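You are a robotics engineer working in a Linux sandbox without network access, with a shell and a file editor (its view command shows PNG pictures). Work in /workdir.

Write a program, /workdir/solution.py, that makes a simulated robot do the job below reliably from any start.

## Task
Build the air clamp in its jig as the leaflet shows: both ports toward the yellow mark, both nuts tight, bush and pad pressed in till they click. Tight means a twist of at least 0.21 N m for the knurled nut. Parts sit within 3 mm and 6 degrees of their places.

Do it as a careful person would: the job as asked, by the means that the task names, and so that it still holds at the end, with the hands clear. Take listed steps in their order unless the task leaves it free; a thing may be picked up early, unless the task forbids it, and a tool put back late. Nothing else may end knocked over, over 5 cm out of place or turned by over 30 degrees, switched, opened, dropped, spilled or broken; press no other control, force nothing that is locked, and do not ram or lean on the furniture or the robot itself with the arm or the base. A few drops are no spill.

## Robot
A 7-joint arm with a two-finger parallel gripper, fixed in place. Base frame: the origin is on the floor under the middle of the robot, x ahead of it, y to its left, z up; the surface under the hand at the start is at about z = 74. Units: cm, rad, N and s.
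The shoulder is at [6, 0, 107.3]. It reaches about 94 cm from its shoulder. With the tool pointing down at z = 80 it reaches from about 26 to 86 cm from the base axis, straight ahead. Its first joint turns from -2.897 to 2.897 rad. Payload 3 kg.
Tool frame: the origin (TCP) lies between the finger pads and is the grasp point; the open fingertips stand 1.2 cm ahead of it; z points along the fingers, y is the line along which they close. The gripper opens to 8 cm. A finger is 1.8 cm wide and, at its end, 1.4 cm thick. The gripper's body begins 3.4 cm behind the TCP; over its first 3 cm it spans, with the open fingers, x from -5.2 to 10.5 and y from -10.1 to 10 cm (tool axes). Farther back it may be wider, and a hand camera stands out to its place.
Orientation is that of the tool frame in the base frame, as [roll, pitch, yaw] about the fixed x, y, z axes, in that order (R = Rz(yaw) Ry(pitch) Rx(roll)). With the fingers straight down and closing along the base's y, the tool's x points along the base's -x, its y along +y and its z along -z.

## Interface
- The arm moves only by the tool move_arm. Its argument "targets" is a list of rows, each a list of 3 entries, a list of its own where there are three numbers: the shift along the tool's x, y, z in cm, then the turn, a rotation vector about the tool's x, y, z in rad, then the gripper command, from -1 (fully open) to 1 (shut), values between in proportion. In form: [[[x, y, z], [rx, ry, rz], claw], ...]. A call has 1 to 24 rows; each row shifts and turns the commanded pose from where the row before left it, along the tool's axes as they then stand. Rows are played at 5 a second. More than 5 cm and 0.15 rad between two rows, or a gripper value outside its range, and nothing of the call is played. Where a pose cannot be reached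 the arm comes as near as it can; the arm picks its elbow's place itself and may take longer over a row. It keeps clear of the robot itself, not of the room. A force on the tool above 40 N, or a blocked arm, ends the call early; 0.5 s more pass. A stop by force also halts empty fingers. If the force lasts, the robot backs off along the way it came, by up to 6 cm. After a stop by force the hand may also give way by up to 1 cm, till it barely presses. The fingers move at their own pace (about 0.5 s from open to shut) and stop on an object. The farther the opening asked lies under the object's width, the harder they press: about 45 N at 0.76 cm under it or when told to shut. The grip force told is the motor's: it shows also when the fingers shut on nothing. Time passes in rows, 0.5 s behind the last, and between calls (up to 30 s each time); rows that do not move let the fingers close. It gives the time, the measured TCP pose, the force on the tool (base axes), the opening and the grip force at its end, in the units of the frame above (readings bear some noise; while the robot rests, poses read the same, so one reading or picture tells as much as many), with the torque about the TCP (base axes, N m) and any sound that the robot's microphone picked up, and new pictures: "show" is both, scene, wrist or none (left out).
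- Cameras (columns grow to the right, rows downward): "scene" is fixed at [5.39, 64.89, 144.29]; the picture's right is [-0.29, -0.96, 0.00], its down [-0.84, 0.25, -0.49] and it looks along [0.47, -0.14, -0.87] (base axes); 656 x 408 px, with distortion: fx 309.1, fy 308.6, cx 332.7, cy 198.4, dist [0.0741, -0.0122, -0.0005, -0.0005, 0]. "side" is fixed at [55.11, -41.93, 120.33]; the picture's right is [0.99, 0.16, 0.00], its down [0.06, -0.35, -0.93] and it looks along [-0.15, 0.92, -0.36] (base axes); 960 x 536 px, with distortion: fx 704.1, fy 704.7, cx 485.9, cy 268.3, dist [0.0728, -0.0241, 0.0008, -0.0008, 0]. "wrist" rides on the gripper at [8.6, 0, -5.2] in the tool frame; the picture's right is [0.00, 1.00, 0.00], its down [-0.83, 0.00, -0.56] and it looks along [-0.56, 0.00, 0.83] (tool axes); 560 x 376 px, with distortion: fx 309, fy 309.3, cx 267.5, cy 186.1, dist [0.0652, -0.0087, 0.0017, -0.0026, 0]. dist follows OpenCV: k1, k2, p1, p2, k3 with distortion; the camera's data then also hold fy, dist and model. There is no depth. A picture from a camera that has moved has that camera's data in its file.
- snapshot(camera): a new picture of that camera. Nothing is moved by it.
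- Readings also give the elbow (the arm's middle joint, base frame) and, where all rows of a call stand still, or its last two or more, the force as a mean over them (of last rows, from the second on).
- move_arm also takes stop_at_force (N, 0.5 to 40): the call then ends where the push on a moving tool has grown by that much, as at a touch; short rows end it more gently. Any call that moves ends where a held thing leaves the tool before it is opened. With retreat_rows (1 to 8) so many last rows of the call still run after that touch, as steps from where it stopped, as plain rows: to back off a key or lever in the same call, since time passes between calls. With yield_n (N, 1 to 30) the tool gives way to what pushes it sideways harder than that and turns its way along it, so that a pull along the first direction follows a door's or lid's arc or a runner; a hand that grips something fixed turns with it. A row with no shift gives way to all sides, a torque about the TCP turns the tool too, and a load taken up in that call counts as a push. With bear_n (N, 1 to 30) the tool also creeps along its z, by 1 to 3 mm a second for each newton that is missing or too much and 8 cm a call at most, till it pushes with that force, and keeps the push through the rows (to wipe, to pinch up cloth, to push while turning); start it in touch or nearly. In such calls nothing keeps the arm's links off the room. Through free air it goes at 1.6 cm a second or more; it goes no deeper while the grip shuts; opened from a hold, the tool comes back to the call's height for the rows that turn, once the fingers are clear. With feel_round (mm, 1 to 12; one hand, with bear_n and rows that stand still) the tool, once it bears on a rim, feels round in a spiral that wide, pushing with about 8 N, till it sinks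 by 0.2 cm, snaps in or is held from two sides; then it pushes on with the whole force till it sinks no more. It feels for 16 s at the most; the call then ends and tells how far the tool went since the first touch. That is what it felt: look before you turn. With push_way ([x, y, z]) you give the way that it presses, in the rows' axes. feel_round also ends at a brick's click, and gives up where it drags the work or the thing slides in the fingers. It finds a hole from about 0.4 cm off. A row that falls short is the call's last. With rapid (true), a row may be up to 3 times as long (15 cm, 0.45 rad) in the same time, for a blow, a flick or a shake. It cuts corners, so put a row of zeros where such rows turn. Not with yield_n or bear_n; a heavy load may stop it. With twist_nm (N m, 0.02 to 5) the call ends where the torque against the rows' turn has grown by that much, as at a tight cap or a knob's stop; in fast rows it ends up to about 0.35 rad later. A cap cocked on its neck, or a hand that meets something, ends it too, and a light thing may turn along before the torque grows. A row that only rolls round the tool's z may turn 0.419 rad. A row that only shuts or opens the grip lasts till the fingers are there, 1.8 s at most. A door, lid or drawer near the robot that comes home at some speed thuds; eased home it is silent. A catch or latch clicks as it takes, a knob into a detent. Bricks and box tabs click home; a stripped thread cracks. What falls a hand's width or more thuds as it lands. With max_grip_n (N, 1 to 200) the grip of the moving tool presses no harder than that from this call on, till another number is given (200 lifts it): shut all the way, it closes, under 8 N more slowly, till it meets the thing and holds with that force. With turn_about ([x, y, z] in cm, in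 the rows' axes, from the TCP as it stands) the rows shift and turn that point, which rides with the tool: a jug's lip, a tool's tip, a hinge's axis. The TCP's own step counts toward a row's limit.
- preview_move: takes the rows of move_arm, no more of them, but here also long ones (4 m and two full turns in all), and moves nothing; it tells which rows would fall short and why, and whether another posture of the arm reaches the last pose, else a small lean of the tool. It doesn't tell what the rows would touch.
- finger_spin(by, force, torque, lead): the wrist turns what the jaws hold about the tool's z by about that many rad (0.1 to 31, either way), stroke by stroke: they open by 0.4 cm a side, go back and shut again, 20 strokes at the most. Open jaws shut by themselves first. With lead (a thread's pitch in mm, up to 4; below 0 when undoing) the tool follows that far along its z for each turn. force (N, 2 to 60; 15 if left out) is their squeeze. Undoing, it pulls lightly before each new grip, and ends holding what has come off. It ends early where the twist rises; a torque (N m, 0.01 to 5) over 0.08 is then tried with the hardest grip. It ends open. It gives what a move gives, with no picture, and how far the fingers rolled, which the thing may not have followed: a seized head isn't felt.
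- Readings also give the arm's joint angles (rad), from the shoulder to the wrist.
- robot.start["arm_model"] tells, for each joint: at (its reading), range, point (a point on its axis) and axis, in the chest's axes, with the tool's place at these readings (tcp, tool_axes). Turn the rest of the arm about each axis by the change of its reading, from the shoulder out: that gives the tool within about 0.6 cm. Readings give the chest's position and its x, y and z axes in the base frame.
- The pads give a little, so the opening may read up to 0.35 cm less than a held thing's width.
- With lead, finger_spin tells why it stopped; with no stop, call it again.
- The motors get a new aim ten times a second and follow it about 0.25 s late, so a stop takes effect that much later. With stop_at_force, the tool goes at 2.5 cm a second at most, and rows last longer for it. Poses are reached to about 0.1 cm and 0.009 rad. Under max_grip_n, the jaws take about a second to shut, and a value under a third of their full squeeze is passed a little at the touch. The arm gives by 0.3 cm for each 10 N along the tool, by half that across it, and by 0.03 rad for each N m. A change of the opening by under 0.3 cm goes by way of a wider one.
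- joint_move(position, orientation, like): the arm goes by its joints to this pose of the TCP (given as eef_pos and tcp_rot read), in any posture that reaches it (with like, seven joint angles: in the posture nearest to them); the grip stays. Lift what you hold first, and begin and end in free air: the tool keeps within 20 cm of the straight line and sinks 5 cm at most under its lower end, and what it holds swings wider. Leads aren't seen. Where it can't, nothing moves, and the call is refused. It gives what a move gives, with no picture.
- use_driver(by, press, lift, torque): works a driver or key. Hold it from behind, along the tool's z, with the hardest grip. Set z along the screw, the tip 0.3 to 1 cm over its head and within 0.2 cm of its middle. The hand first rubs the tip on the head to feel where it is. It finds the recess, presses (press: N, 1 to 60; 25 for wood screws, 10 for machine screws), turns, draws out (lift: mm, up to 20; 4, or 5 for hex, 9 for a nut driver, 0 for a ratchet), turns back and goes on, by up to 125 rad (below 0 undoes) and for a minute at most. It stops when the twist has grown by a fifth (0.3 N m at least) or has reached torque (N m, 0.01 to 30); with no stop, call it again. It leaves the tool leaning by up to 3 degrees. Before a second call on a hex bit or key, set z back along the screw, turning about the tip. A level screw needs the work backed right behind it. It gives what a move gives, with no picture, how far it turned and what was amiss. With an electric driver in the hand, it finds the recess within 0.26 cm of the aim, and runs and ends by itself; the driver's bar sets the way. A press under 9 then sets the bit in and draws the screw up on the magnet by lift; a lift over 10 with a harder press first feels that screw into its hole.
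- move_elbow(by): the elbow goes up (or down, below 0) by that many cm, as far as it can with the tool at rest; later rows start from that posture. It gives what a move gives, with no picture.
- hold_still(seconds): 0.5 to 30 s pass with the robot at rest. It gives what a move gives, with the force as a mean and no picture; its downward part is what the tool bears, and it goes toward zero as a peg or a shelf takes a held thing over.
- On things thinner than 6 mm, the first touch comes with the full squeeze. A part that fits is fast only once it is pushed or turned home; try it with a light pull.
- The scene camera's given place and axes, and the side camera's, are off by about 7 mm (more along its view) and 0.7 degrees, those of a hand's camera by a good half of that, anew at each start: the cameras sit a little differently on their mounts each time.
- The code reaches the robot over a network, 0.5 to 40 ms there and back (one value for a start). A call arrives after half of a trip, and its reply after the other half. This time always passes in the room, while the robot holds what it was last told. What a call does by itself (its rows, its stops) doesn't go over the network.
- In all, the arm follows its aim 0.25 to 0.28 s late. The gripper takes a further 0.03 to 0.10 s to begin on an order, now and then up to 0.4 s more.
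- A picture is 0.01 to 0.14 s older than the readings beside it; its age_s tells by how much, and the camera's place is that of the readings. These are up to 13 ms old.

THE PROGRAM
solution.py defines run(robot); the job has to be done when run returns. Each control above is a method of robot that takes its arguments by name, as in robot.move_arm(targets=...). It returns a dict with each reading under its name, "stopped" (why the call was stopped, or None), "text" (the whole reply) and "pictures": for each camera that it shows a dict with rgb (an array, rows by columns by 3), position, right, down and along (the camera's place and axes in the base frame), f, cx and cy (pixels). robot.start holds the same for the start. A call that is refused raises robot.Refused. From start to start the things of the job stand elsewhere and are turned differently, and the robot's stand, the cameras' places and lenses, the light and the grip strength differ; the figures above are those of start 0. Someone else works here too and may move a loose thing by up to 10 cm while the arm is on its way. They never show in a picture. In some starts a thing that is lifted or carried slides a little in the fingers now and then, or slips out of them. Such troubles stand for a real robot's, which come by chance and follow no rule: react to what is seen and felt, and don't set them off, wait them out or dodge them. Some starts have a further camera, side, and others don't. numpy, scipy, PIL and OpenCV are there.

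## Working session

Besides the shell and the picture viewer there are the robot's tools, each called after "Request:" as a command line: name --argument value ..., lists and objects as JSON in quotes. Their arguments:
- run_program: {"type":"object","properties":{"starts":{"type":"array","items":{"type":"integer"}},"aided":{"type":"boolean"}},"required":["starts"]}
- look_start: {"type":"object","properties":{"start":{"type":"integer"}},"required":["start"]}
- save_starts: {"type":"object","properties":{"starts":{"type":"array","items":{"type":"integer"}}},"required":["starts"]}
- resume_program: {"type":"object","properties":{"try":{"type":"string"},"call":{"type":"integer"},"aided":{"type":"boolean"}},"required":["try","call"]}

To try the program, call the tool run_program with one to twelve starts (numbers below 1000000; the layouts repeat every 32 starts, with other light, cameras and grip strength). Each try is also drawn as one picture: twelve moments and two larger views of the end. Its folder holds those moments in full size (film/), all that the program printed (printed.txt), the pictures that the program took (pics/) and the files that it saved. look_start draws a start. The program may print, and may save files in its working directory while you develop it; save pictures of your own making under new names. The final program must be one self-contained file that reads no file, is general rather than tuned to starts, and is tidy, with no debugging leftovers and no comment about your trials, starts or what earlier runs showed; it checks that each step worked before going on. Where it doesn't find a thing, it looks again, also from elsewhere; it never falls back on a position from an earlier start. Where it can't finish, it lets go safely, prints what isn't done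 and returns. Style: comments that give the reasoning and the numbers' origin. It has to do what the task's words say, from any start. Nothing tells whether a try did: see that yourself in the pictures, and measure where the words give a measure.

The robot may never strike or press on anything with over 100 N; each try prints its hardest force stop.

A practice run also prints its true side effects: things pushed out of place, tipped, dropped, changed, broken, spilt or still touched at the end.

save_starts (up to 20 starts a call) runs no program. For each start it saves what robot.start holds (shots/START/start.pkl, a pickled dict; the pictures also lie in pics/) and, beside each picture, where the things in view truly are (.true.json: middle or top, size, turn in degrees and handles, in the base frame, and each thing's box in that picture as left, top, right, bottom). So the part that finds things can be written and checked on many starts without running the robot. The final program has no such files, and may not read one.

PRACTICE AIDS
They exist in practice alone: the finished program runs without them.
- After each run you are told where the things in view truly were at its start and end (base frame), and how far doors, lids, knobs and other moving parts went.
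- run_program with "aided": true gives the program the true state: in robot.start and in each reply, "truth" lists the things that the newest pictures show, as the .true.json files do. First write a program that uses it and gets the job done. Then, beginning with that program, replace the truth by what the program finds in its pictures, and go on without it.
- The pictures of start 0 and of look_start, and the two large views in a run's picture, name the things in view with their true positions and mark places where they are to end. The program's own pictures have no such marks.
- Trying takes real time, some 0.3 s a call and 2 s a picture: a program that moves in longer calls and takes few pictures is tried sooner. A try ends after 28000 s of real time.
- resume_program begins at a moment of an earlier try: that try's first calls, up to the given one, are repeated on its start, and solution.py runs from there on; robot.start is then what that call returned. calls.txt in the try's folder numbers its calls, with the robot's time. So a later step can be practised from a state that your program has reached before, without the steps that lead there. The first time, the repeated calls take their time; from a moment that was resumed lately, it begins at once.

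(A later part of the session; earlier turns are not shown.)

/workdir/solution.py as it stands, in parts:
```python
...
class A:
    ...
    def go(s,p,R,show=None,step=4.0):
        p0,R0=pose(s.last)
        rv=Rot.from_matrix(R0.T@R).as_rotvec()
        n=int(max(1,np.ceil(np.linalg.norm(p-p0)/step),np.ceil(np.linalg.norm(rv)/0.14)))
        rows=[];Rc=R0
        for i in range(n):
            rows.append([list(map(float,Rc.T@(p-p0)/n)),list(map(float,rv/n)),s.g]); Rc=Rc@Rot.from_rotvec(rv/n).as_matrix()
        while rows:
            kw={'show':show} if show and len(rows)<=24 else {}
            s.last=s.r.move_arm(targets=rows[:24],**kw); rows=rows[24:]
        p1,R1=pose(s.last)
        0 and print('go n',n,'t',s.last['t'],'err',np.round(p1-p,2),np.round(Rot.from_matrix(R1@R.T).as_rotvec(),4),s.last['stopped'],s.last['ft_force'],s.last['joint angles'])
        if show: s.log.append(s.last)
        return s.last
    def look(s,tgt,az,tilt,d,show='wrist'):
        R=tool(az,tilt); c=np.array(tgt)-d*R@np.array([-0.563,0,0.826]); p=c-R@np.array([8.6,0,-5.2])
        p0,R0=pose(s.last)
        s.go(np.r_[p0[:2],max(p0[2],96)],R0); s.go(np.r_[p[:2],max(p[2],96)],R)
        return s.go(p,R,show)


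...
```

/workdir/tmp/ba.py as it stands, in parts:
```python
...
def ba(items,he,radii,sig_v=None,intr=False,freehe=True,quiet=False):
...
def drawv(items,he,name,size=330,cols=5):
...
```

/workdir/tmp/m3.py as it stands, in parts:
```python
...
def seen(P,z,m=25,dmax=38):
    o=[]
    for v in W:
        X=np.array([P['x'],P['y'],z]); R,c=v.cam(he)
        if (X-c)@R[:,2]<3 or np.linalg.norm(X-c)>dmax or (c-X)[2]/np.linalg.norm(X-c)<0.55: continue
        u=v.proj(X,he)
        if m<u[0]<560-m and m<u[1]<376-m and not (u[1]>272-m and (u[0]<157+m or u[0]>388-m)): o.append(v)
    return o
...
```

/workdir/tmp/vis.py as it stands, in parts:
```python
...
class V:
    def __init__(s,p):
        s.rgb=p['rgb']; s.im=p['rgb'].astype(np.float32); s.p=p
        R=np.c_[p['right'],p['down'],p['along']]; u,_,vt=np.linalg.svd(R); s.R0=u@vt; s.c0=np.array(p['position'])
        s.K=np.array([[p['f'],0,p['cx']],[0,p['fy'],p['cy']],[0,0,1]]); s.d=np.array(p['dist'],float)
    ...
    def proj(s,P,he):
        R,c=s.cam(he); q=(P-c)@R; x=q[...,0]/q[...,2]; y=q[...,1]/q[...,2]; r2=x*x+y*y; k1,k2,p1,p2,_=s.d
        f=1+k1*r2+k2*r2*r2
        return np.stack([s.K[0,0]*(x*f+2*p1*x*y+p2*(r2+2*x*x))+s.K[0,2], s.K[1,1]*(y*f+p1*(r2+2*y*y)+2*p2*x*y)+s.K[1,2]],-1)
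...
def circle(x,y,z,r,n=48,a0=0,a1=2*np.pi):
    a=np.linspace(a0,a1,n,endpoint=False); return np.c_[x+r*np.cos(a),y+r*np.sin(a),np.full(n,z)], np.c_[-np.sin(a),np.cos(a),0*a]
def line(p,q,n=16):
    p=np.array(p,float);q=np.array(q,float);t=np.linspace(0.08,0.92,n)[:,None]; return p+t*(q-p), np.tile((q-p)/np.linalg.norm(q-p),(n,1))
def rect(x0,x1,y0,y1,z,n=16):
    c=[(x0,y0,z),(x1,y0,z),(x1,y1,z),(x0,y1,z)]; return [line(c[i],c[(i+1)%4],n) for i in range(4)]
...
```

Request:
run_program --starts '[0]' --aided true

```text
start 0: the program ran to its end; ended at 47 s after 48 calls; force stops 0; side effects: none; picture: runs/005_start0/film.png
truly, at the start (base frame, cm): rear end block middle [32.3, 65.2, 80.6], turned 78.0 degrees; buffer ring middle [38.7, 57.0, 74.4], turned 3.0 degrees; cylinder barrel middle [41.4, 29.5, 78.0], turned -158.0 degrees; piston rod middle [21.5, 51.7, 80.3], turned 136.0 degrees; stroke spacer middle [60.7, 27.0, 75.0], turned -82.0 degrees; buffer ring middle [47.9, 55.6, 74.4], turned 137.0 degrees; front end block middle [65.3, 32.6, 75.3], turned 131.0 degrees; flat washer middle [56.0, 53.6, 76.0], turned -69.0 degrees; flat washer middle [57.6, 49.5, 76.0], turned -69.0 degrees; rod bush middle [31.0, 51.1, 75.1], turned 93.0 degrees; pressure pad middle [80.5, 37.9, 75.0], turned 173.0 degrees; knurled nut middle [61.2, 43.3, 74.9], turned 20.0 degrees; knurled nut middle [71.7, 38.6, 74.9], turned 58.0 degrees
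truly, at the end (base frame, cm): rear end block middle [32.3, 65.2, 80.6], turned 78.0 degrees; buffer ring middle [38.7, 57.0, 74.4], turned 3.0 degrees; cylinder barrel middle [41.4, 29.5, 78.0], turned -158.0 degrees; piston rod middle [21.5, 51.7, 80.3], turned 136.0 degrees; stroke spacer middle [60.7, 27.0, 75.0], turned -82.0 degrees; buffer ring middle [47.9, 55.6, 74.4], turned 137.0 degrees; front end block middle [65.3, 32.6, 75.3], turned 131.0 degrees; flat washer middle [56.0, 53.6, 76.0], turned -69.0 degrees; flat washer middle [57.6, 49.5, 76.0], turned -69.0 degrees; rod bush middle [31.0, 51.1, 75.1], turned 93.0 degrees; pressure pad middle [80.5, 37.9, 75.0], turned 173.0 degrees; knurled nut middle [61.2, 43.3, 74.9], turned 20.0 degrees; knurled nut middle [71.7, 38.6, 74.9], turned 58.0 degrees; washer holder middle [56.8, 51.5, 75.2], turned -69.0 degrees; leaflet middle [71.8, 64.5, 87.3], turned -44.0 degrees
 'tilt': 0, 'foot_top_z': [74.0, 86.6]}, {'name': 'stroke spacer', 'centre': [60.7, 27.0, 75.0], 'size': [2.4, 2.4, 2.0], 'yaw': -82.0, 'tilt': 0, 'foot_top_z': [74.0, 76.0]}, {'name': 'buffer ring', 'centre': [47.9, 55.6, 74.4], 'size': [3.0, 3.0, 0.8], 'yaw': 137.0, 'tilt': 0, 'foot_top_z': [74.0, 74.8]}, {'name': 'front end block', 'centre': [65.3, 32.6, 75.3], 'size': [11.0, 6.7, 2.6], 'yaw': 131.0, 'tilt': 0, 'foot_top_z': [74.0, 76.6]}, {'name': 'flat washer', 'centre': [56.0, 53.6, 76.0], 'size': [2.3, 2.3, 0.4], 'yaw': -69.0, 'tilt': 0, 'foot_top_z': [75.8, 76.2]}, {'name': 'flat washer', 'centre': [57.6, 49.5, 76.0], 'size': [2.3, 2.3, 0.4], 'yaw': -69.0, 'tilt': 0, 'foot_top_z': [75.8, 76.2]}, {'name': 'rod bush', 'centre': [31.0, 51.1, 75.1], 'size': [2.6, 2.6, 2.3], 'yaw': 93.0, 'tilt': 0, 'foot_top_z': [74.0, 76.3]}, {'name':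 'pressure pad', 'centre': [80.5, 37.9, 75.0], 'size': [2.6, 2.6, 2.0], 'yaw': 173.0, 'tilt': 0, 'foot_top_z': [74.0, 76.0]}, {'name': 'knurled nut', 'centre': [61.2, 43.3, 74.9], 'size': [3.0, 3.0, 1.8], 'yaw': 20.0, 'tilt': 0, 'foot_top_z': [74.0, 75.8]}, {'name': 'knurled nut', 'centre': [71.7, 38.6, 74.9], 'size': [3.0, 3.0, 1.8], 'yaw': 58.0, 'tilt': 0, 'foot_top_z': [74.0, 75.8]}, {'name': 'washer holder', 'centre': [56.8, 51.5, 75.2], 'size': [8.4, 3.6, 2.4], 'yaw': -69.0, 'tilt': 0, 'foot_top_z': [74.0, 76.4]}, {'name': 'leaflet', 'centre': [71.8, 64.5, 87.3], 'size': [42.0, 19.3, 26.5], 'yaw': -44.0, 'tilt': 0, 'foot_top_z': [74.0, 100.5]}], 'pictures': {}}
[50.03, 42.16, 86.29] [3.136, -0.302, -2.394] [0.887, 0.614, -0.145, 1.703, 0.099, 1.134, -0.047]
[50.0, 42.05, 86.27] [3.136, -0.302, -2.394] [0.887, 0.611, -0.145, 1.709, 0.099, 1.133, -0.047]
[50.0, 42.06, 86.27] [3.136, -0.302, -2.394] [0.887, 0.611, -0.145, 1.707, 0.099, 1.133, -0.047]
[49.89, 42.02, 86.3] [3.136, -0.302, -2.394] [0.887, 0.607, -0.145, 1.714, 0.099, 1.131, -0.047]
[49.93, 42.02, 86.35] [3.136, -0.302, -2.394] [0.887, 0.607, -0.145, 1.71, 0.099, 1.133, -0.047]
[49.93, 42.02, 86.35] [3.136, -0.302, -2.394] [0.887, 0.607, -0.145, 1.71, 0.099, 1.133, -0.047]
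[49.81, 42.05, 86.34] [3.136, -0.302, -2.394] [0.888, 0.606, -0.145, 1.714, 0.099, 1.131, -0.045]
[49.81, 41.96, 86.34] [3.136, -0.302, -2.394] [0.887, 0.604, -0.145, 1.717, 0.099, 1.129, -0.047]
[49.81, 41.96, 86.35] [3.136, -0.302, -2.394] [0.887, 0.604, -0.145, 1.717, 0.099, 1.129, -0.047]
[49.81, 41.96, 86.35] [3.136, -0.302, -2.394] [0.887, 0.604, -0.145, 1.717, 0.099, 1.129, -0.047]
```

```bash
cd /workdir/tmp; grep -v '^joint\|^chest\|^elbow' ../runs/005_start0/printed.txt | cut -c1-420 | head -22; cat > m7.py <<'E'
from m3 import *
from ba import *
np.set_printoptions(suppress=True,linewidth=170)
L=pickle.load(open('../runs/005_start0/log.pkl','rb')); W=[V(l['pictures']['wrist']) for l in L]
he=np.array([-0.17,0.14,0.05,-0.003,-0.001,-0.008])
def on(v):
    g=np.mgrid[-10:10:0.04,-6:6:0.04]; Rz=Rot.from_euler('z',-0.785).as_matrix(); X=np.stack([g[0],g[1],0*g[0]],-1)@Rz.T+[49.6,41.65,74.8]
    uv=v.proj(X,he).astype(np.float32); return cv2.remap(v.im[...,1].copy(),uv[...,0],uv[...,1],cv2.INTER_CUBIC)
ref=on(W[1])
for l,v in zip(L,W):
    M=np.eye(2,3,dtype=np.float32); cv2.findTransformECC(ref,on(v),M,cv2.MOTION_EUCLIDEAN,(3,50,1e-6),None,3)
    s=(M@[150,250,1]-[150,250])*0.04
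    print(l['t'],l['eef_pos'],l['tcp_rot'],v.c0,(Rot.from_matrix(v.R0@W[1].R0.T).as_rotvec()*1000).round(1),'shift',(Rot.from_euler('z',-0.785).as_matrix()[:2,:2]@s[::-1]).round(3),round(M[1,0]*1000,1),v.p['age_s'])
E
python3 m7.py
```

```text
t: 36.7
eef_pos: [50.03, 42.16, 86.29]
tcp_rot: [3.136, -0.302, -2.394]
ft_force: [-0.3, -0.6, 0.0]
mean force: [0.22, -0.1, -0.08]
moment: [-0.01, 0.01, 0.0]
opening: 8.01
grasp_force: 0.0
t: 38.0
eef_pos: [50.03, 42.15, 86.29]
tcp_rot: [3.136, -0.302, -2.394]
ft_force: [-0.1, 0.2, -0.8]
mean force: [0.13, -0.21, -0.02]
moment: [0.0, -0.03, -0.04]
opening: 8.01
grasp_force: 0.1
t: 39.3
eef_pos: [50.03, 42.16, 86.29]
tcp_rot: [3.136, -0.302, -2.394]
ft_force: [0.0, 0.0, 0.1]
mean force: [-0.2, 0.04, -0.16]
moment: [0.0, 0.03, 0.0]
5.7 [50.08, 42.19, 86.29] [3.141, -0.295, -2.394] [45.15 37.51 93.72] [ 0.3 -2.7 -0.2] shift [ 0.074 -0.073] 1.0 0.101
7.0 [50.09, 42.2, 86.27] [3.141, -0.298, -2.395] [45.18 37.52 93.74] [0. 0. 0.] shift [ 0. -0.] 0.0 0.114
9.2 [50.01, 42.24, 86.3] [3.14, -0.297, -2.393] [45.11 37.53 93.76] [1.1 0.2 0.1] shift [-0.091  0.066] 0.2 0.121
10.5 [50.04, 42.19, 86.28] [-3.141, -0.297, -2.393] [45.14 37.48 93.74] [ 0.2 -0.7 -0.1] shift [ 0.017 -0.018] 0.2 0.114
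12.0 [50.0, 42.08, 86.34] [3.14, -0.298, -2.391] [45.1  37.39 93.8 ] [0.5 0.  2.3] shift [-0.067  0.061] -0.2 0.124
13.4 [50.01, 42.11, 86.32] [3.142, -0.3, -2.391] [45.15 37.42 93.79] [-1.8  0.9  3. ] shift [0.032 0.001] -0.1 0.126
15.0 [50.1, 42.22, 86.43] [3.14, -0.298, -2.391] [45.23 37.53 93.88] [-0.1  0.9  3.4] shift [ 0.063 -0.032] 0.3 0.102
16.4 [50.1, 42.18, 86.41] [3.138, -0.298, -2.391] [45.22 37.45 93.87] [1.5 1.4 2.4] shift [ 0.014 -0.029] 0.2 0.105
18.1 [50.03, 42.15, 86.34] [-3.137, -0.297, -2.402] [45.04 37.52 93.79] [-2.9 -5.6 -7.2] shift [0.044 0.024] 0.1 0.124
19.4 [50.01, 42.16, 86.29] [-3.136, -0.295, -2.402] [45.03 37.52 93.74] [-2.5 -5.8 -6.4] shift [ 0.019 -0.015] 0.3 0.113
21.1 [50.06, 42.01, 86.26] [3.14, -0.3, -2.391] [45.22 37.28 93.71] [0.  1.7 3.1] shift [-0.035 -0.155] 0.4 0.105
22.4 [50.07, 42.04, 86.26] [3.14, -0.3, -2.391] [45.23 37.32 93.72] [-0.1  2.6  2.7] shift [ 0.04  -0.036] 0.1 0.108
24.7 [50.01, 42.13, 86.33] [-3.136, -0.295, -2.394] [45.08 37.48 93.77] [-1.9 -5.   0.2] shift [ 0.026 -0.052] 2.1 0.125
26.0 [50.01, 42.12, 86.32] [-3.136, -0.295, -2.398] [45.07 37.49 93.76] [-2.6 -5.6 -3. ] shift [ 0.016 -0.003] 0.2 0.128
28.3 [50.03, 42.09, 86.29] [-3.141, -0.3, -2.4] [45.13 37.44 93.78] [-1.9  0.5 -5.5] shift [-0.015 -0.005] -2.4 0.125
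29.6 [50.04, 42.07, 86.27] [3.141, -0.3, -2.396] [45.15 37.4  93.77] [-1.7  1.3 -3.2] shift [ 0.016 -0.025] 0.3 0.118
31.1 [50.0, 42.14, 86.29] [3.136, -0.293, -2.396] [45.1  37.43 93.7 ] [ 6.5 -1.3 -3.2] shift [ 0.051 -0.004] 0.2 0.128
32.5 [50.01, 42.14, 86.29] [3.136, -0.293, -2.396] [45.11 37.43 93.71] [ 6.4 -1.2 -3.2] shift [ 0.037 -0.001] 0.2 0.097
33.9 [50.03, 42.16, 86.29] [3.136, -0.302, -2.394] [45.16 37.54 93.75] [-0.7  6.  -2.4] shift [ 0.005 -0.038] 2.6 0.116
35.3 [50.03, 42.16, 86.29] [3.136, -0.302, -2.394] [45.16 37.53 93.75] [-0.3  5.5 -2.3] shift [0.025 0.02 ] 0.1 0.129
```

```bash
cd /workdir; python3 - <<'E'
s=open('runs/004_start0/solution.py').read()
s=s.replace("        while rows:\n","        if show: rows+=[[[0,0,0],[0,0,0],s.g]]*4\n        while rows:\n")
s=s.replace("(-2.3,-0.1,27)","(3.6,-0.1,27)").replace("(-2.4,0.2,17)","(2.2,0.2,17)").replace("a.look(B,-0.9,0,25,None)","a.look(B,0.6,0,25,None)").replace("(0.75,-0.3,24),(2.3,-0.2,25),(-0.8,-0.2,25),(3.6,-0.1,27),(-0.8,0.15,30)","(0.75,-0.3,24),(2.3,-0.2,25),(3.6,-0.1,27),(1.6,-0.1,22),(-0.8,-0.2,25)")
open('solution.py','w').write(s)
E
```

```text
(no output)
```

Request:
run_program --starts '[0]' --aided true

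```text
start 0: the program ran to its end; ended at 167 s after 100 calls; force stops 0; side effects: none; picture: runs/006_start0/film.png
truly, at the start (base frame, cm): rear end block middle [32.3, 65.2, 80.6], turned 78.0 degrees; buffer ring middle [38.7, 57.0, 74.4], turned 3.0 degrees; cylinder barrel middle [41.4, 29.5, 78.0], turned -158.0 degrees; piston rod middle [21.5, 51.7, 80.3], turned 136.0 degrees; stroke spacer middle [60.7, 27.0, 75.0], turned -82.0 degrees; buffer ring middle [47.9, 55.6, 74.4], turned 137.0 degrees; front end block middle [65.3, 32.6, 75.3], turned 131.0 degrees; flat washer middle [56.0, 53.6, 76.0], turned -69.0 degrees; flat washer middle [57.6, 49.5, 76.0], turned -69.0 degrees; rod bush middle [31.0, 51.1, 75.1], turned 93.0 degrees; pressure pad middle [80.5, 37.9, 75.0], turned 173.0 degrees; knurled nut middle [61.2, 43.3, 74.9], turned 20.0 degrees; knurled nut middle [71.7, 38.6, 74.9], turned 58.0 degrees
truly, at the end (base frame, cm): rear end block middle [32.3, 65.2, 80.6], turned 78.0 degrees; buffer ring middle [38.7, 57.0, 74.4], turned 3.0 degrees; cylinder barrel middle [41.4, 29.5, 78.0], turned -158.0 degrees; piston rod middle [21.5, 51.7, 80.3], turned 136.0 degrees; stroke spacer middle [60.7, 27.0, 75.0], turned -82.0 degrees; buffer ring middle [47.9, 55.6, 74.4], turned 137.0 degrees; front end block middle [65.3, 32.6, 75.3], turned 131.0 degrees; flat washer middle [56.0, 53.6, 76.0], turned -69.0 degrees; flat washer middle [57.6, 49.5, 76.0], turned -69.0 degrees; rod bush middle [31.0, 51.1, 75.1], turned 93.0 degrees; pressure pad middle [80.5, 37.9, 75.0], turned 173.0 degrees; knurled nut middle [61.2, 43.3, 74.9], turned 20.0 degrees; knurled nut middle [71.7, 38.6, 74.9], turned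 58.0 degrees; washer holder middle [56.8, 51.5, 75.2], turned -69.0 degrees
-0.5 5.98 163.3
0 4.01 164.7
0.5 2.0 165.8
0.9 0.4 167.1
```

```bash
cd /workdir/tmp; cat > m8.py <<'E'
from m3 import *
import m3,sys
from ba import *
np.set_printoptions(suppress=True,linewidth=150)
L=pickle.load(open('../runs/006_start0/log.pkl','rb')); W=[V(l['pictures']['wrist']) for l in L]; m3.W[:]=W[:-4]
Rtc=Rot.from_matrix(np.array([[0,1,0],[-0.8266,0,-0.5628],[-0.5628,0,0.8266]]).T).as_matrix()
def mode(m):
    for l,v in zip(L,W):
        v.__init__(v.p)
        R=Rot.from_euler('xyz',l['tcp_rot']).as_matrix(); p=np.array(l['eef_pos'])
        if m=='tool': v.R0=R@Rtc; v.c0=p+R@[8.63,0,-5.15]
        if m=='mix': v.R0=Rot.from_matrix([R@Rtc,v.R0]).mean().as_matrix(); v.c0=(v.c0+p+R@[8.63,0,-5.15])/2
J=dict(x=49.6,y=41.67,yaw=-0.781,a=9.2,b=5.25,h=0.8,la=3.0,l0=-5.25,l1=-3.72)
R1=dict(x=38.7,y=57.0,h=0.8,ri=0.65,ro=1.5);R2=dict(R1,x=47.9,y=55.6)
F=dict(x=64.7,y=32.0,yaw=np.radians(131),a=5.5,b=2.5,h=2.6,rc=0.98,rs=0.53,s=4.4)
if __name__=='__main__':
  for m in ('cam','mix','tool'):
    mode(m); print(m)
    it=[(jig,J,['x','y','yaw'],seen(J,75)),(ring,R1,['x','y'],seen(R1,75)),(ring,R2,['x','y'],seen(R2,75)),(front,F,['x','y','yaw'],seen(F,76.6))]
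    ba(it,he,(8,5,3),quiet=True)
    it=[(f,P,list(P),v) for f,P,_,v in it]
    ba(it,he,(3,3,2,2,1.5,1.5))
  np.save('he.npy',he)
  ba(it,he,(2,2,1.5,1.5,1.5),intr=True)
E
python3 m8.py
```

```text
cam
mad 0.253 he [-0.1792  0.2362  0.0247 -0.0034 -0.0013 -0.0084] K [309.  267.5 186.1] 0.0652
  jig {'x': 49.578, 'y': 41.607, 'yaw': -0.785, 'a': 9.15, 'b': 5.247, 'h': 0.901, 'la': 3.006, 'l0': -5.222, 'l1': -3.686}
  ring {'x': 38.806, 'y': 56.902, 'h': 0.639, 'ri': 0.641, 'ro': 1.507}
  ring {'x': 47.988, 'y': 55.546, 'h': 0.641, 'ri': 0.635, 'ro': 1.512}
  front {'x': 64.736, 'y': 31.94, 'yaw': 2.291, 'a': 5.474, 'b': 2.473, 'h': 2.538, 'rc': 1.012, 'rs': 0.56, 's': 4.394}
mix
mad 0.232 he [-0.171   0.2415  0.0014 -0.0033 -0.0017 -0.0078] K [309.  267.5 186.1] 0.0652
  jig {'x': 49.537, 'y': 41.653, 'yaw': -0.786, 'a': 9.143, 'b': 5.243, 'h': 0.935, 'la': 3.006, 'l0': -5.22, 'l1': -3.684}
  ring {'x': 38.759, 'y': 56.958, 'h': 0.664, 'ri': 0.642, 'ro': 1.5}
  ring {'x': 47.948, 'y': 55.608, 'h': 0.665, 'ri': 0.634, 'ro': 1.508}
  front {'x': 64.696, 'y': 31.992, 'yaw': 2.29, 'a': 5.468, 'b': 2.478, 'h': 2.562, 'rc': 1.018, 'rs': 0.561, 's': 4.392}
tool
mad 0.231 he [-0.1683  0.2452 -0.015  -0.0031 -0.0019 -0.0072] K [309.  267.5 186.1] 0.0652
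  jig {'x': 49.497, 'y': 41.699, 'yaw': -0.786, 'a': 9.135, 'b': 5.234, 'h': 0.963, 'la': 3.004, 'l0': -5.218, 'l1': -3.679}
  ring {'x': 38.711, 'y': 57.013, 'h': 0.683, 'ri': 0.643, 'ro': 1.495}
  ring {'x': 47.909, 'y': 55.668, 'h': 0.676, 'ri': 0.636, 'ro': 1.505}
  front {'x': 64.659, 'y': 32.046, 'yaw': 2.29, 'a': 5.464, 'b': 2.477, 'h': 2.58, 'rc': 1.014, 'rs': 0.559, 's': 4.393}
mad 0.232 he [-0.1802  0.2427 -0.0121 -0.0026 -0.0025 -0.0071] K [308.9 267.1 185.9] 0.0657
  jig {'x': 49.496, 'y': 41.699, 'yaw': -0.786, 'a': 9.137, 'b': 5.235, 'h': 0.963, 'la': 3.005, 'l0': -5.218, 'l1': -3.679}
  ring {'x': 38.712, 'y': 57.01, 'h': 0.682, 'ri': 0.641, 'ro': 1.495}
  ring {'x': 47.912, 'y': 55.666, 'h': 0.677, 'ri': 0.637, 'ro': 1.504}
  front {'x': 64.66, 'y': 32.045, 'yaw': 2.29, 'a': 5.465, 'b': 2.476, 'h': 2.579, 'rc': 1.016, 'rs': 0.56, 's': 4.394}
```

```bash
cd /workdir/tmp; cat > m9.py <<'E'
from m8 import *
mode('tool'); he=np.load('he.npy')
def crop(i,X,r,size=380):
    v=W[i]; X=np.array(X,float); c=v.proj(X,he); s=size/(2*r*309/np.linalg.norm(X-v.c0))
    return cv2.warpAffine(v.rgb[...,::-1].copy(),np.array([[s,0,size/2-s*c[0]],[0,s,size/2-s*c[1]]]),(size,size),flags=cv2.INTER_CUBIC)
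if __name__=='__main__':
  B=[33.1,65.0,77]
  ims=[crop(7,B,4.5),crop(8,B,4.5),crop(10,B,4.5),crop(10,[33.1,65,84],7),crop(11,[21.5,51.7,75],3),
     crop(12,[21.5,51.7,85],2.5),crop(14,[41.4,29.5,82],3),crop(15,[41.4,29.5,82],3),crop(20,[60.7,27,75],2.2),crop(21,[60.7,27,75],2.2),
     crop(22,[71.7,38.6,75],2.2),crop(24,[80.5,37.9,75],2.2),crop(25,[56.8,51.5,75.5],5),crop(27,[31,51.1,75.5],2.2),crop(28,[31,51.1,75.5],2.2),
     crop(18,[64.7,32,76],6.5),crop(19,[64.7,32,76],6.5),crop(5,[53.5,37.7,75.3],4),crop(6,[53.5,37.7,75.3],4),crop(26,[56.8,51.5,75.5],5)]
  cv2.imwrite('o.png',np.vstack([np.hstack(ims[i:i+5]) for i in range(0,20,5)]))
E
python3 m9.py
```

```text
(no output)
```

View /workdir/tmp/o.png

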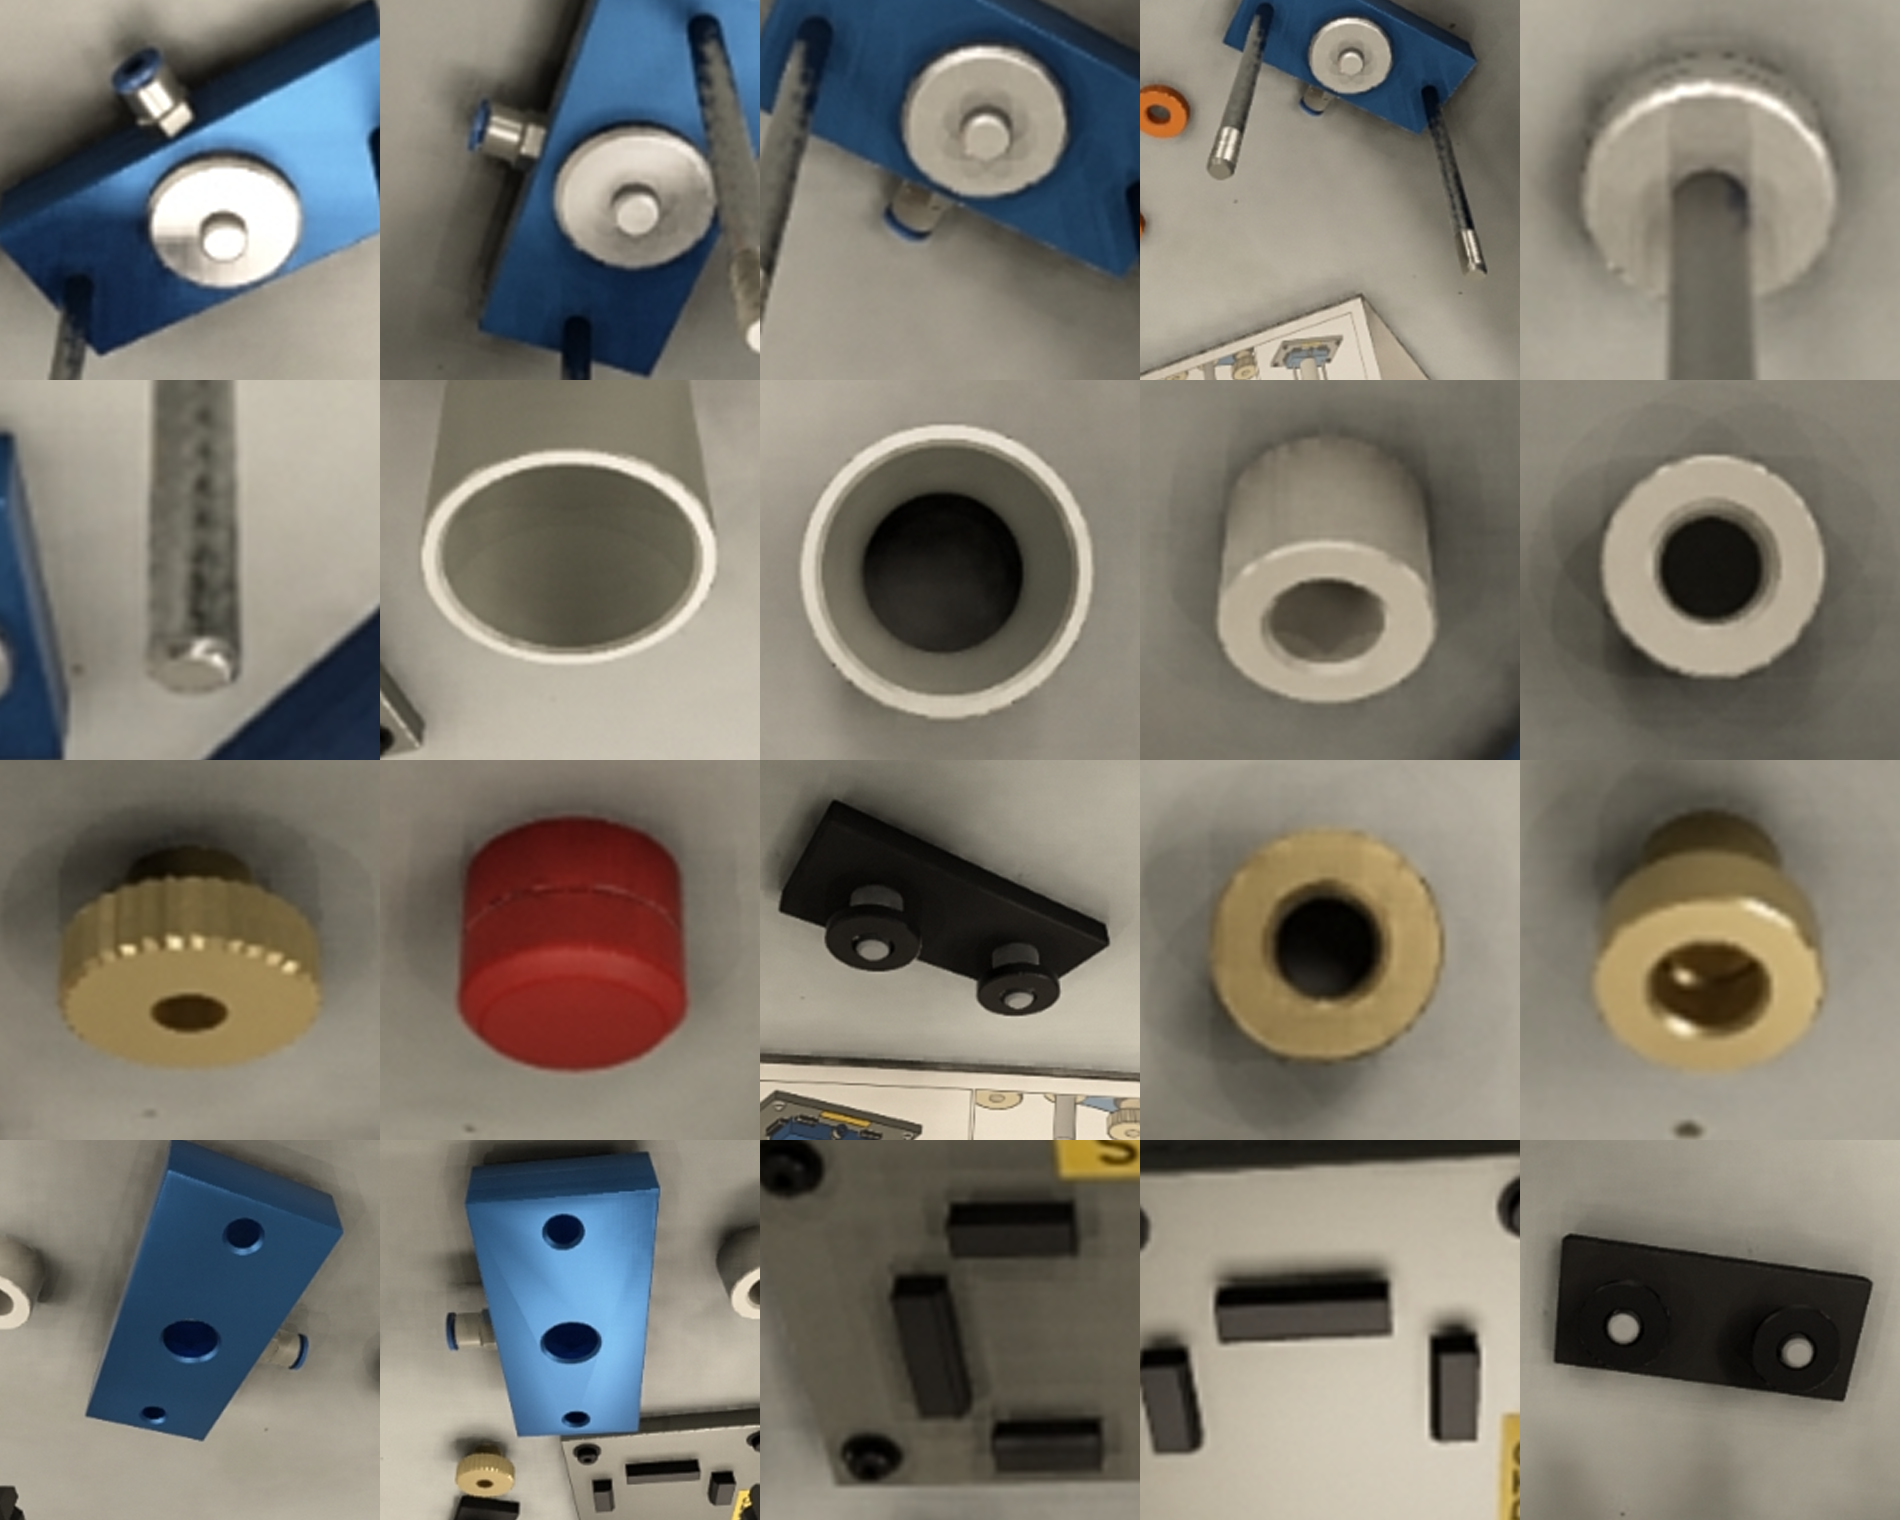

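```bash
cd /workdir/tmp; cat > m10.py <<'E'
from m9 import *
def boxsil(x0,x1,y0,y1,z0,z1,cam,n=8,crease=False):
    c=[]
    for (p,q,vis) in (((x0,y0),(x1,y0),cam[1]<y0),((x0,y1),(x1,y1),cam[1]>y1),((x0,y0),(x0,y1),cam[0]<x0),((x1,y0),(x1,y1),cam[0]>x1)):
        z=z0 if vis else z1; c.append(line((*p,z),(*q,z),n))
    return c
def rear(P,cam):
    c=boxsil(-P['a'],P['a'],-P['b'],P['b'],0,P['h'],cam,16)+[arc(0,0,P['hb'],P['rb'],cam,False,24,1.5),arc(0,0,P['h'],P['rb0'],cam,True,16,1.0),arc(0,0,P['hp'],P['rp'],cam,False,12,1.5),arc(0,0,P['hb'],P['rp0'],cam,True,8,1.0)]
    for s in (-1,1): c+=sil(s*P['s'],0,P['rr'],5,12.5,cam)+[arc(s*P['s'],0,P['H'],P['rt'],cam,False,8,1.0)]
    return c
def piston(P,cam): return sil(0,0,P['rr'],4,12.2,cam)+[arc(0,0,P['H'],P['rt'],cam,False,8,1.0),circle(0,0,P['h'],P['r'],32),arc(0,0,0,P['r0'],cam,True,16,1.0),arc(0,0,P['h'],P['rr'],cam,True,8,1.0)]
def barrel(P,cam): return [circle(0,0,P['h'],P['ro'],48),circle(0,0,P['h'],P['ri'],48)]+sil(0,0,P['ro'],1,7.5,cam)
def spacer(P,cam): return [circle(0,0,P['h'],P['ro'],32),circle(0,0,P['h'],P['ri'],24)]
def nut(P,cam): return [arc(0,0,P['h'],P['ro'],cam,False,24,1.5),circle(0,0,P['h'],P['ri'],20),arc(0,0,P['h1'],P['ro'],cam,True,16,1.2),arc(0,0,0,P['rs'],cam,True,8,0.6)]
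def pad(P,cam): return [arc(0,0,P['h'],P['rt'],cam,False,24,1.0),arc(0,0,0,P['ro'],cam,True,16,1.2)]+sil(0,0,P['ro'],0.2,1.7,cam,6)
def holder(P,cam):
    c=boxsil(-P['a'],P['a'],-P['b'],P['b'],0,P['h'],cam,16)
    for s in (-1,1): c+=[circle(s*P['s'],0,P['H'],P['rp'],12)]
    return c
def jig2(P,cam):
    c=rect(-P['a'],P['a'],-P['b'],P['b'],P['h'],20)+rect(-P['la'],P['la'],P['l0'],P['l1'],P['h'],16)
    for s in (-1,1):
        c+=boxsil(*sorted((s*P['e0'],s*P['e1'])),-P['eb'],P['eb'],P['h'],P['hf'],cam)
        for t in (-1,1):
            c+=boxsil(*sorted((s*P['f0'],s*P['f1'])),*sorted((t*P['g0'],t*P['g1'])),P['h'],P['hf'],cam)
            c+=[arc(s*P['sx'],t*P['sy'],P['h']+0.1,P['sr'],cam,True,10,1.6)]
    return c
it=[(rear,dict(x=33.13,y=65.02,yaw=np.radians(78),a=5.5,b=2.5,h=2.0,hb=2.5,rb=1.9,rb0=2,hp=3.3,rp=.45,rp0=.5,s=4.4,rr=.4,rt=.35,H=13.2),W[7:11]),
(piston,dict(x=21.5,y=51.7,rr=.5,rt=.45,H=12.6,h=1.2,r=1.9,r0=1.9),W[11:14]),
(barrel,dict(x=41.4,y=29.5,h=8,ro=2.35,ri=2.1),W[14:17]),
(spacer,dict(x=60.7,y=27,h=2,ro=1.2,ri=.65),[W[i] for i in(17,20,21)]),
(nut,dict(x=71.7,y=38.6,h=1.8,ro=1.5,ri=.4,h1=.9,rs=.8),W[22:24]),
(nut,dict(x=31,y=51.1,h=2.3,ro=1.3,ri=.65,h1=1.4,rs=.9),[W[i] for i in(11,27,28)]),
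(pad,dict(x=80.5,y=37.9,h=2,rt=1.15,ro=1.3),W[24:25]),
(holder,dict(x=56.8,y=51.5,yaw=np.radians(-69),a=4.2,b=1.8,h=.6,s=2.2,H=2.4,rp=.3),[W[i] for i in(0,25,26)]),
(jig2,dict(x=49.5,y=41.7,yaw=-.786,a=9.15,b=5.25,h=1.0,la=3,l0=-5.22,l1=-3.68,e0=5.6,e1=6.6,eb=1.75,hf=1.7,f0=2.8,f1=5.1,g0=2.6,g1=3.6,sx=8.0,sy=4.1,sr=.7),W[:7])]
ba([(f,P,[k for k in ('x','y','yaw') if k in P],v) for f,P,v in it],he,(6,4),freehe=False,quiet=True)
it=[(f,P,list(P),v) for f,P,v in it]
ba(it,he,(4,3,3,2,2,1.5,1.5),freehe=False)
drawv([(f,P,_,v[-3:]) for f,P,_,v in it if f in(rear,piston,jig2,holder)],he,'o.png',470,4)
E
python3 m10.py
```

```text
mad 0.236 he [-0.1683  0.2452 -0.015  -0.0031 -0.0019 -0.0072] K [309.  267.5 186.1] 0.0652
  rear {'x': 32.985, 'y': 65.084, 'yaw': 1.379, 'a': 5.475, 'b': 2.372, 'h': 1.926, 'hb': 2.448, 'rb': 1.844, 'rb0': 1.765, 'hp': 3.692, 'rp': 0.416, 'rp0': 0.487, 's': 4.131, 'rr': 0.439, 'rt': 0.394, 'H': 13.059}
  piston {'x': 21.45, 'y': 51.656, 'rr': 0.577, 'rt': 0.359, 'H': 12.649, 'h': 1.493, 'r': 1.922, 'r0': 1.696}
  barrel {'x': 41.444, 'y': 29.461, 'h': 7.989, 'ro': 2.302, 'ri': 2.085}
  spacer {'x': 60.649, 'y': 26.983, 'h': 1.975, 'ro': 1.186, 'ri': 0.62}
  nut {'x': 71.668, 'y': 38.569, 'h': 1.858, 'ro': 1.4, 'ri': 0.422, 'h1': 0.989, 'rs': 0.63}
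  nut {'x': 31.014, 'y': 51.055, 'h': 2.156, 'ro': 1.306, 'ri': 0.622, 'h1': 1.413, 'rs': 0.891}
  pad {'x': 80.596, 'y': 37.967, 'h': 1.957, 'rt': 1.045, 'ro': 1.3}
  holder {'x': 56.82, 'y': 51.512, 'yaw': -1.211, 'a': 4.167, 'b': 1.771, 'h': 0.76, 's': 2.196, 'H': 2.306, 'rp': 0.379}
  jig2 {'x': 49.501, 'y': 41.705, 'yaw': -0.786, 'a': 9.139, 'b': 5.24, 'h': 0.946, 'la': 3.008, 'l0': -5.233, 'l1': -3.694, 'e0': 5.577, 'e1': 6.594, 'eb': 1.985, 'hf': 1.692, 'f0': 2.819, 'f1': 5.187, 'g0': 2.323, 'g1': 3.821, 'sx': 8.091, 'sy': 4.097, 'sr': 0.696}
```

View /workdir/tmp/o.png

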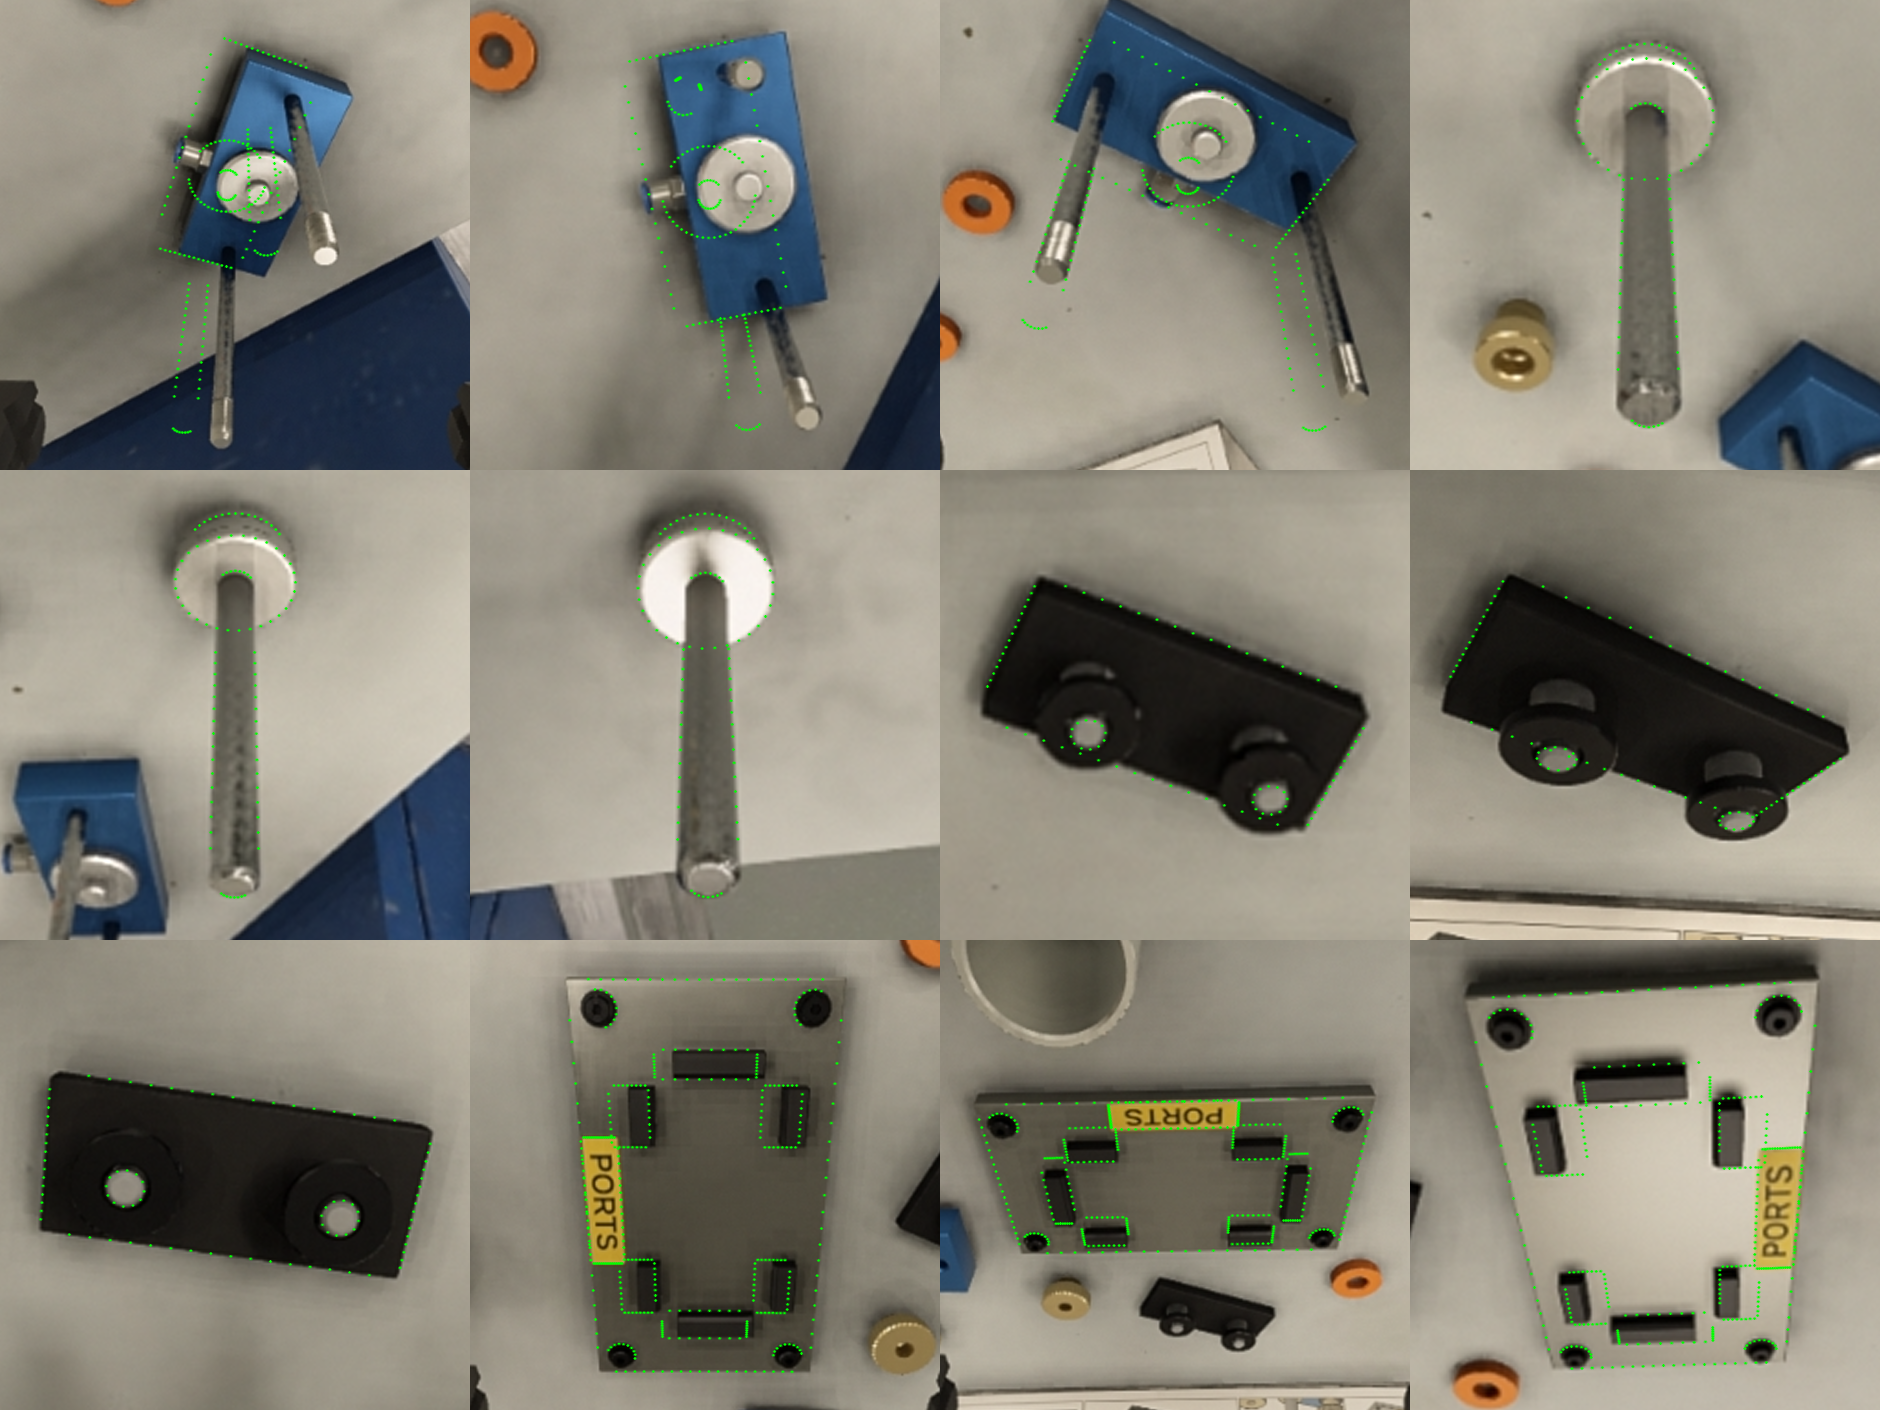

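```bash
cd /workdir/tmp; sed -i 's/x=33.13,y=65.02/x=31.47,y=65.38/; s/-P\[.eb.\],P\[.eb.\]/P["o"]-P["eb"],P["o"]+P["eb"]/; s/(t\*P\[.g0.\],t\*P\[.g1.\])/(P["o"]+t*P["g0"],P["o"]+t*P["g1"])/; s/e0=5.6,/o=0.5,e0=5.6,/' m10.py; sed -i 's/(rear,piston,jig2,holder)/(rear,jig2)/; s/470,4/470,3/' m10.py; python3 m10.py | grep 'rear\|jig2\|mad'
```

```text
mad 0.21 he [-0.1683  0.2452 -0.015  -0.0031 -0.0019 -0.0072] K [309.  267.5 186.1] 0.0652
  rear {'x': 31.479, 'y': 65.389, 'yaw': 1.369, 'a': 5.48, 'b': 2.478, 'h': 1.937, 'hb': 2.467, 'rb': 1.895, 'rb0': 1.749, 'hp': 3.137, 'rp': 0.481, 'rp0': 0.525, 's': 4.398, 'rr': 0.373, 'rt': 0.303, 'H': 13.23}
  jig2 {'x': 49.499, 'y': 41.706, 'yaw': -0.786, 'a': 9.137, 'b': 5.24, 'h': 0.953, 'la': 3.007, 'l0': -5.232, 'l1': -3.693, 'o': 0.503, 'e0': 5.573, 'e1': 6.603, 'eb': 1.794, 'hf': 1.65, 'f0': 2.814, 'f1': 5.198, 'g0': 2.588, 'g1': 3.598, 'sx': 8.089, 'sy': 4.097, 'sr': 0.698}
```

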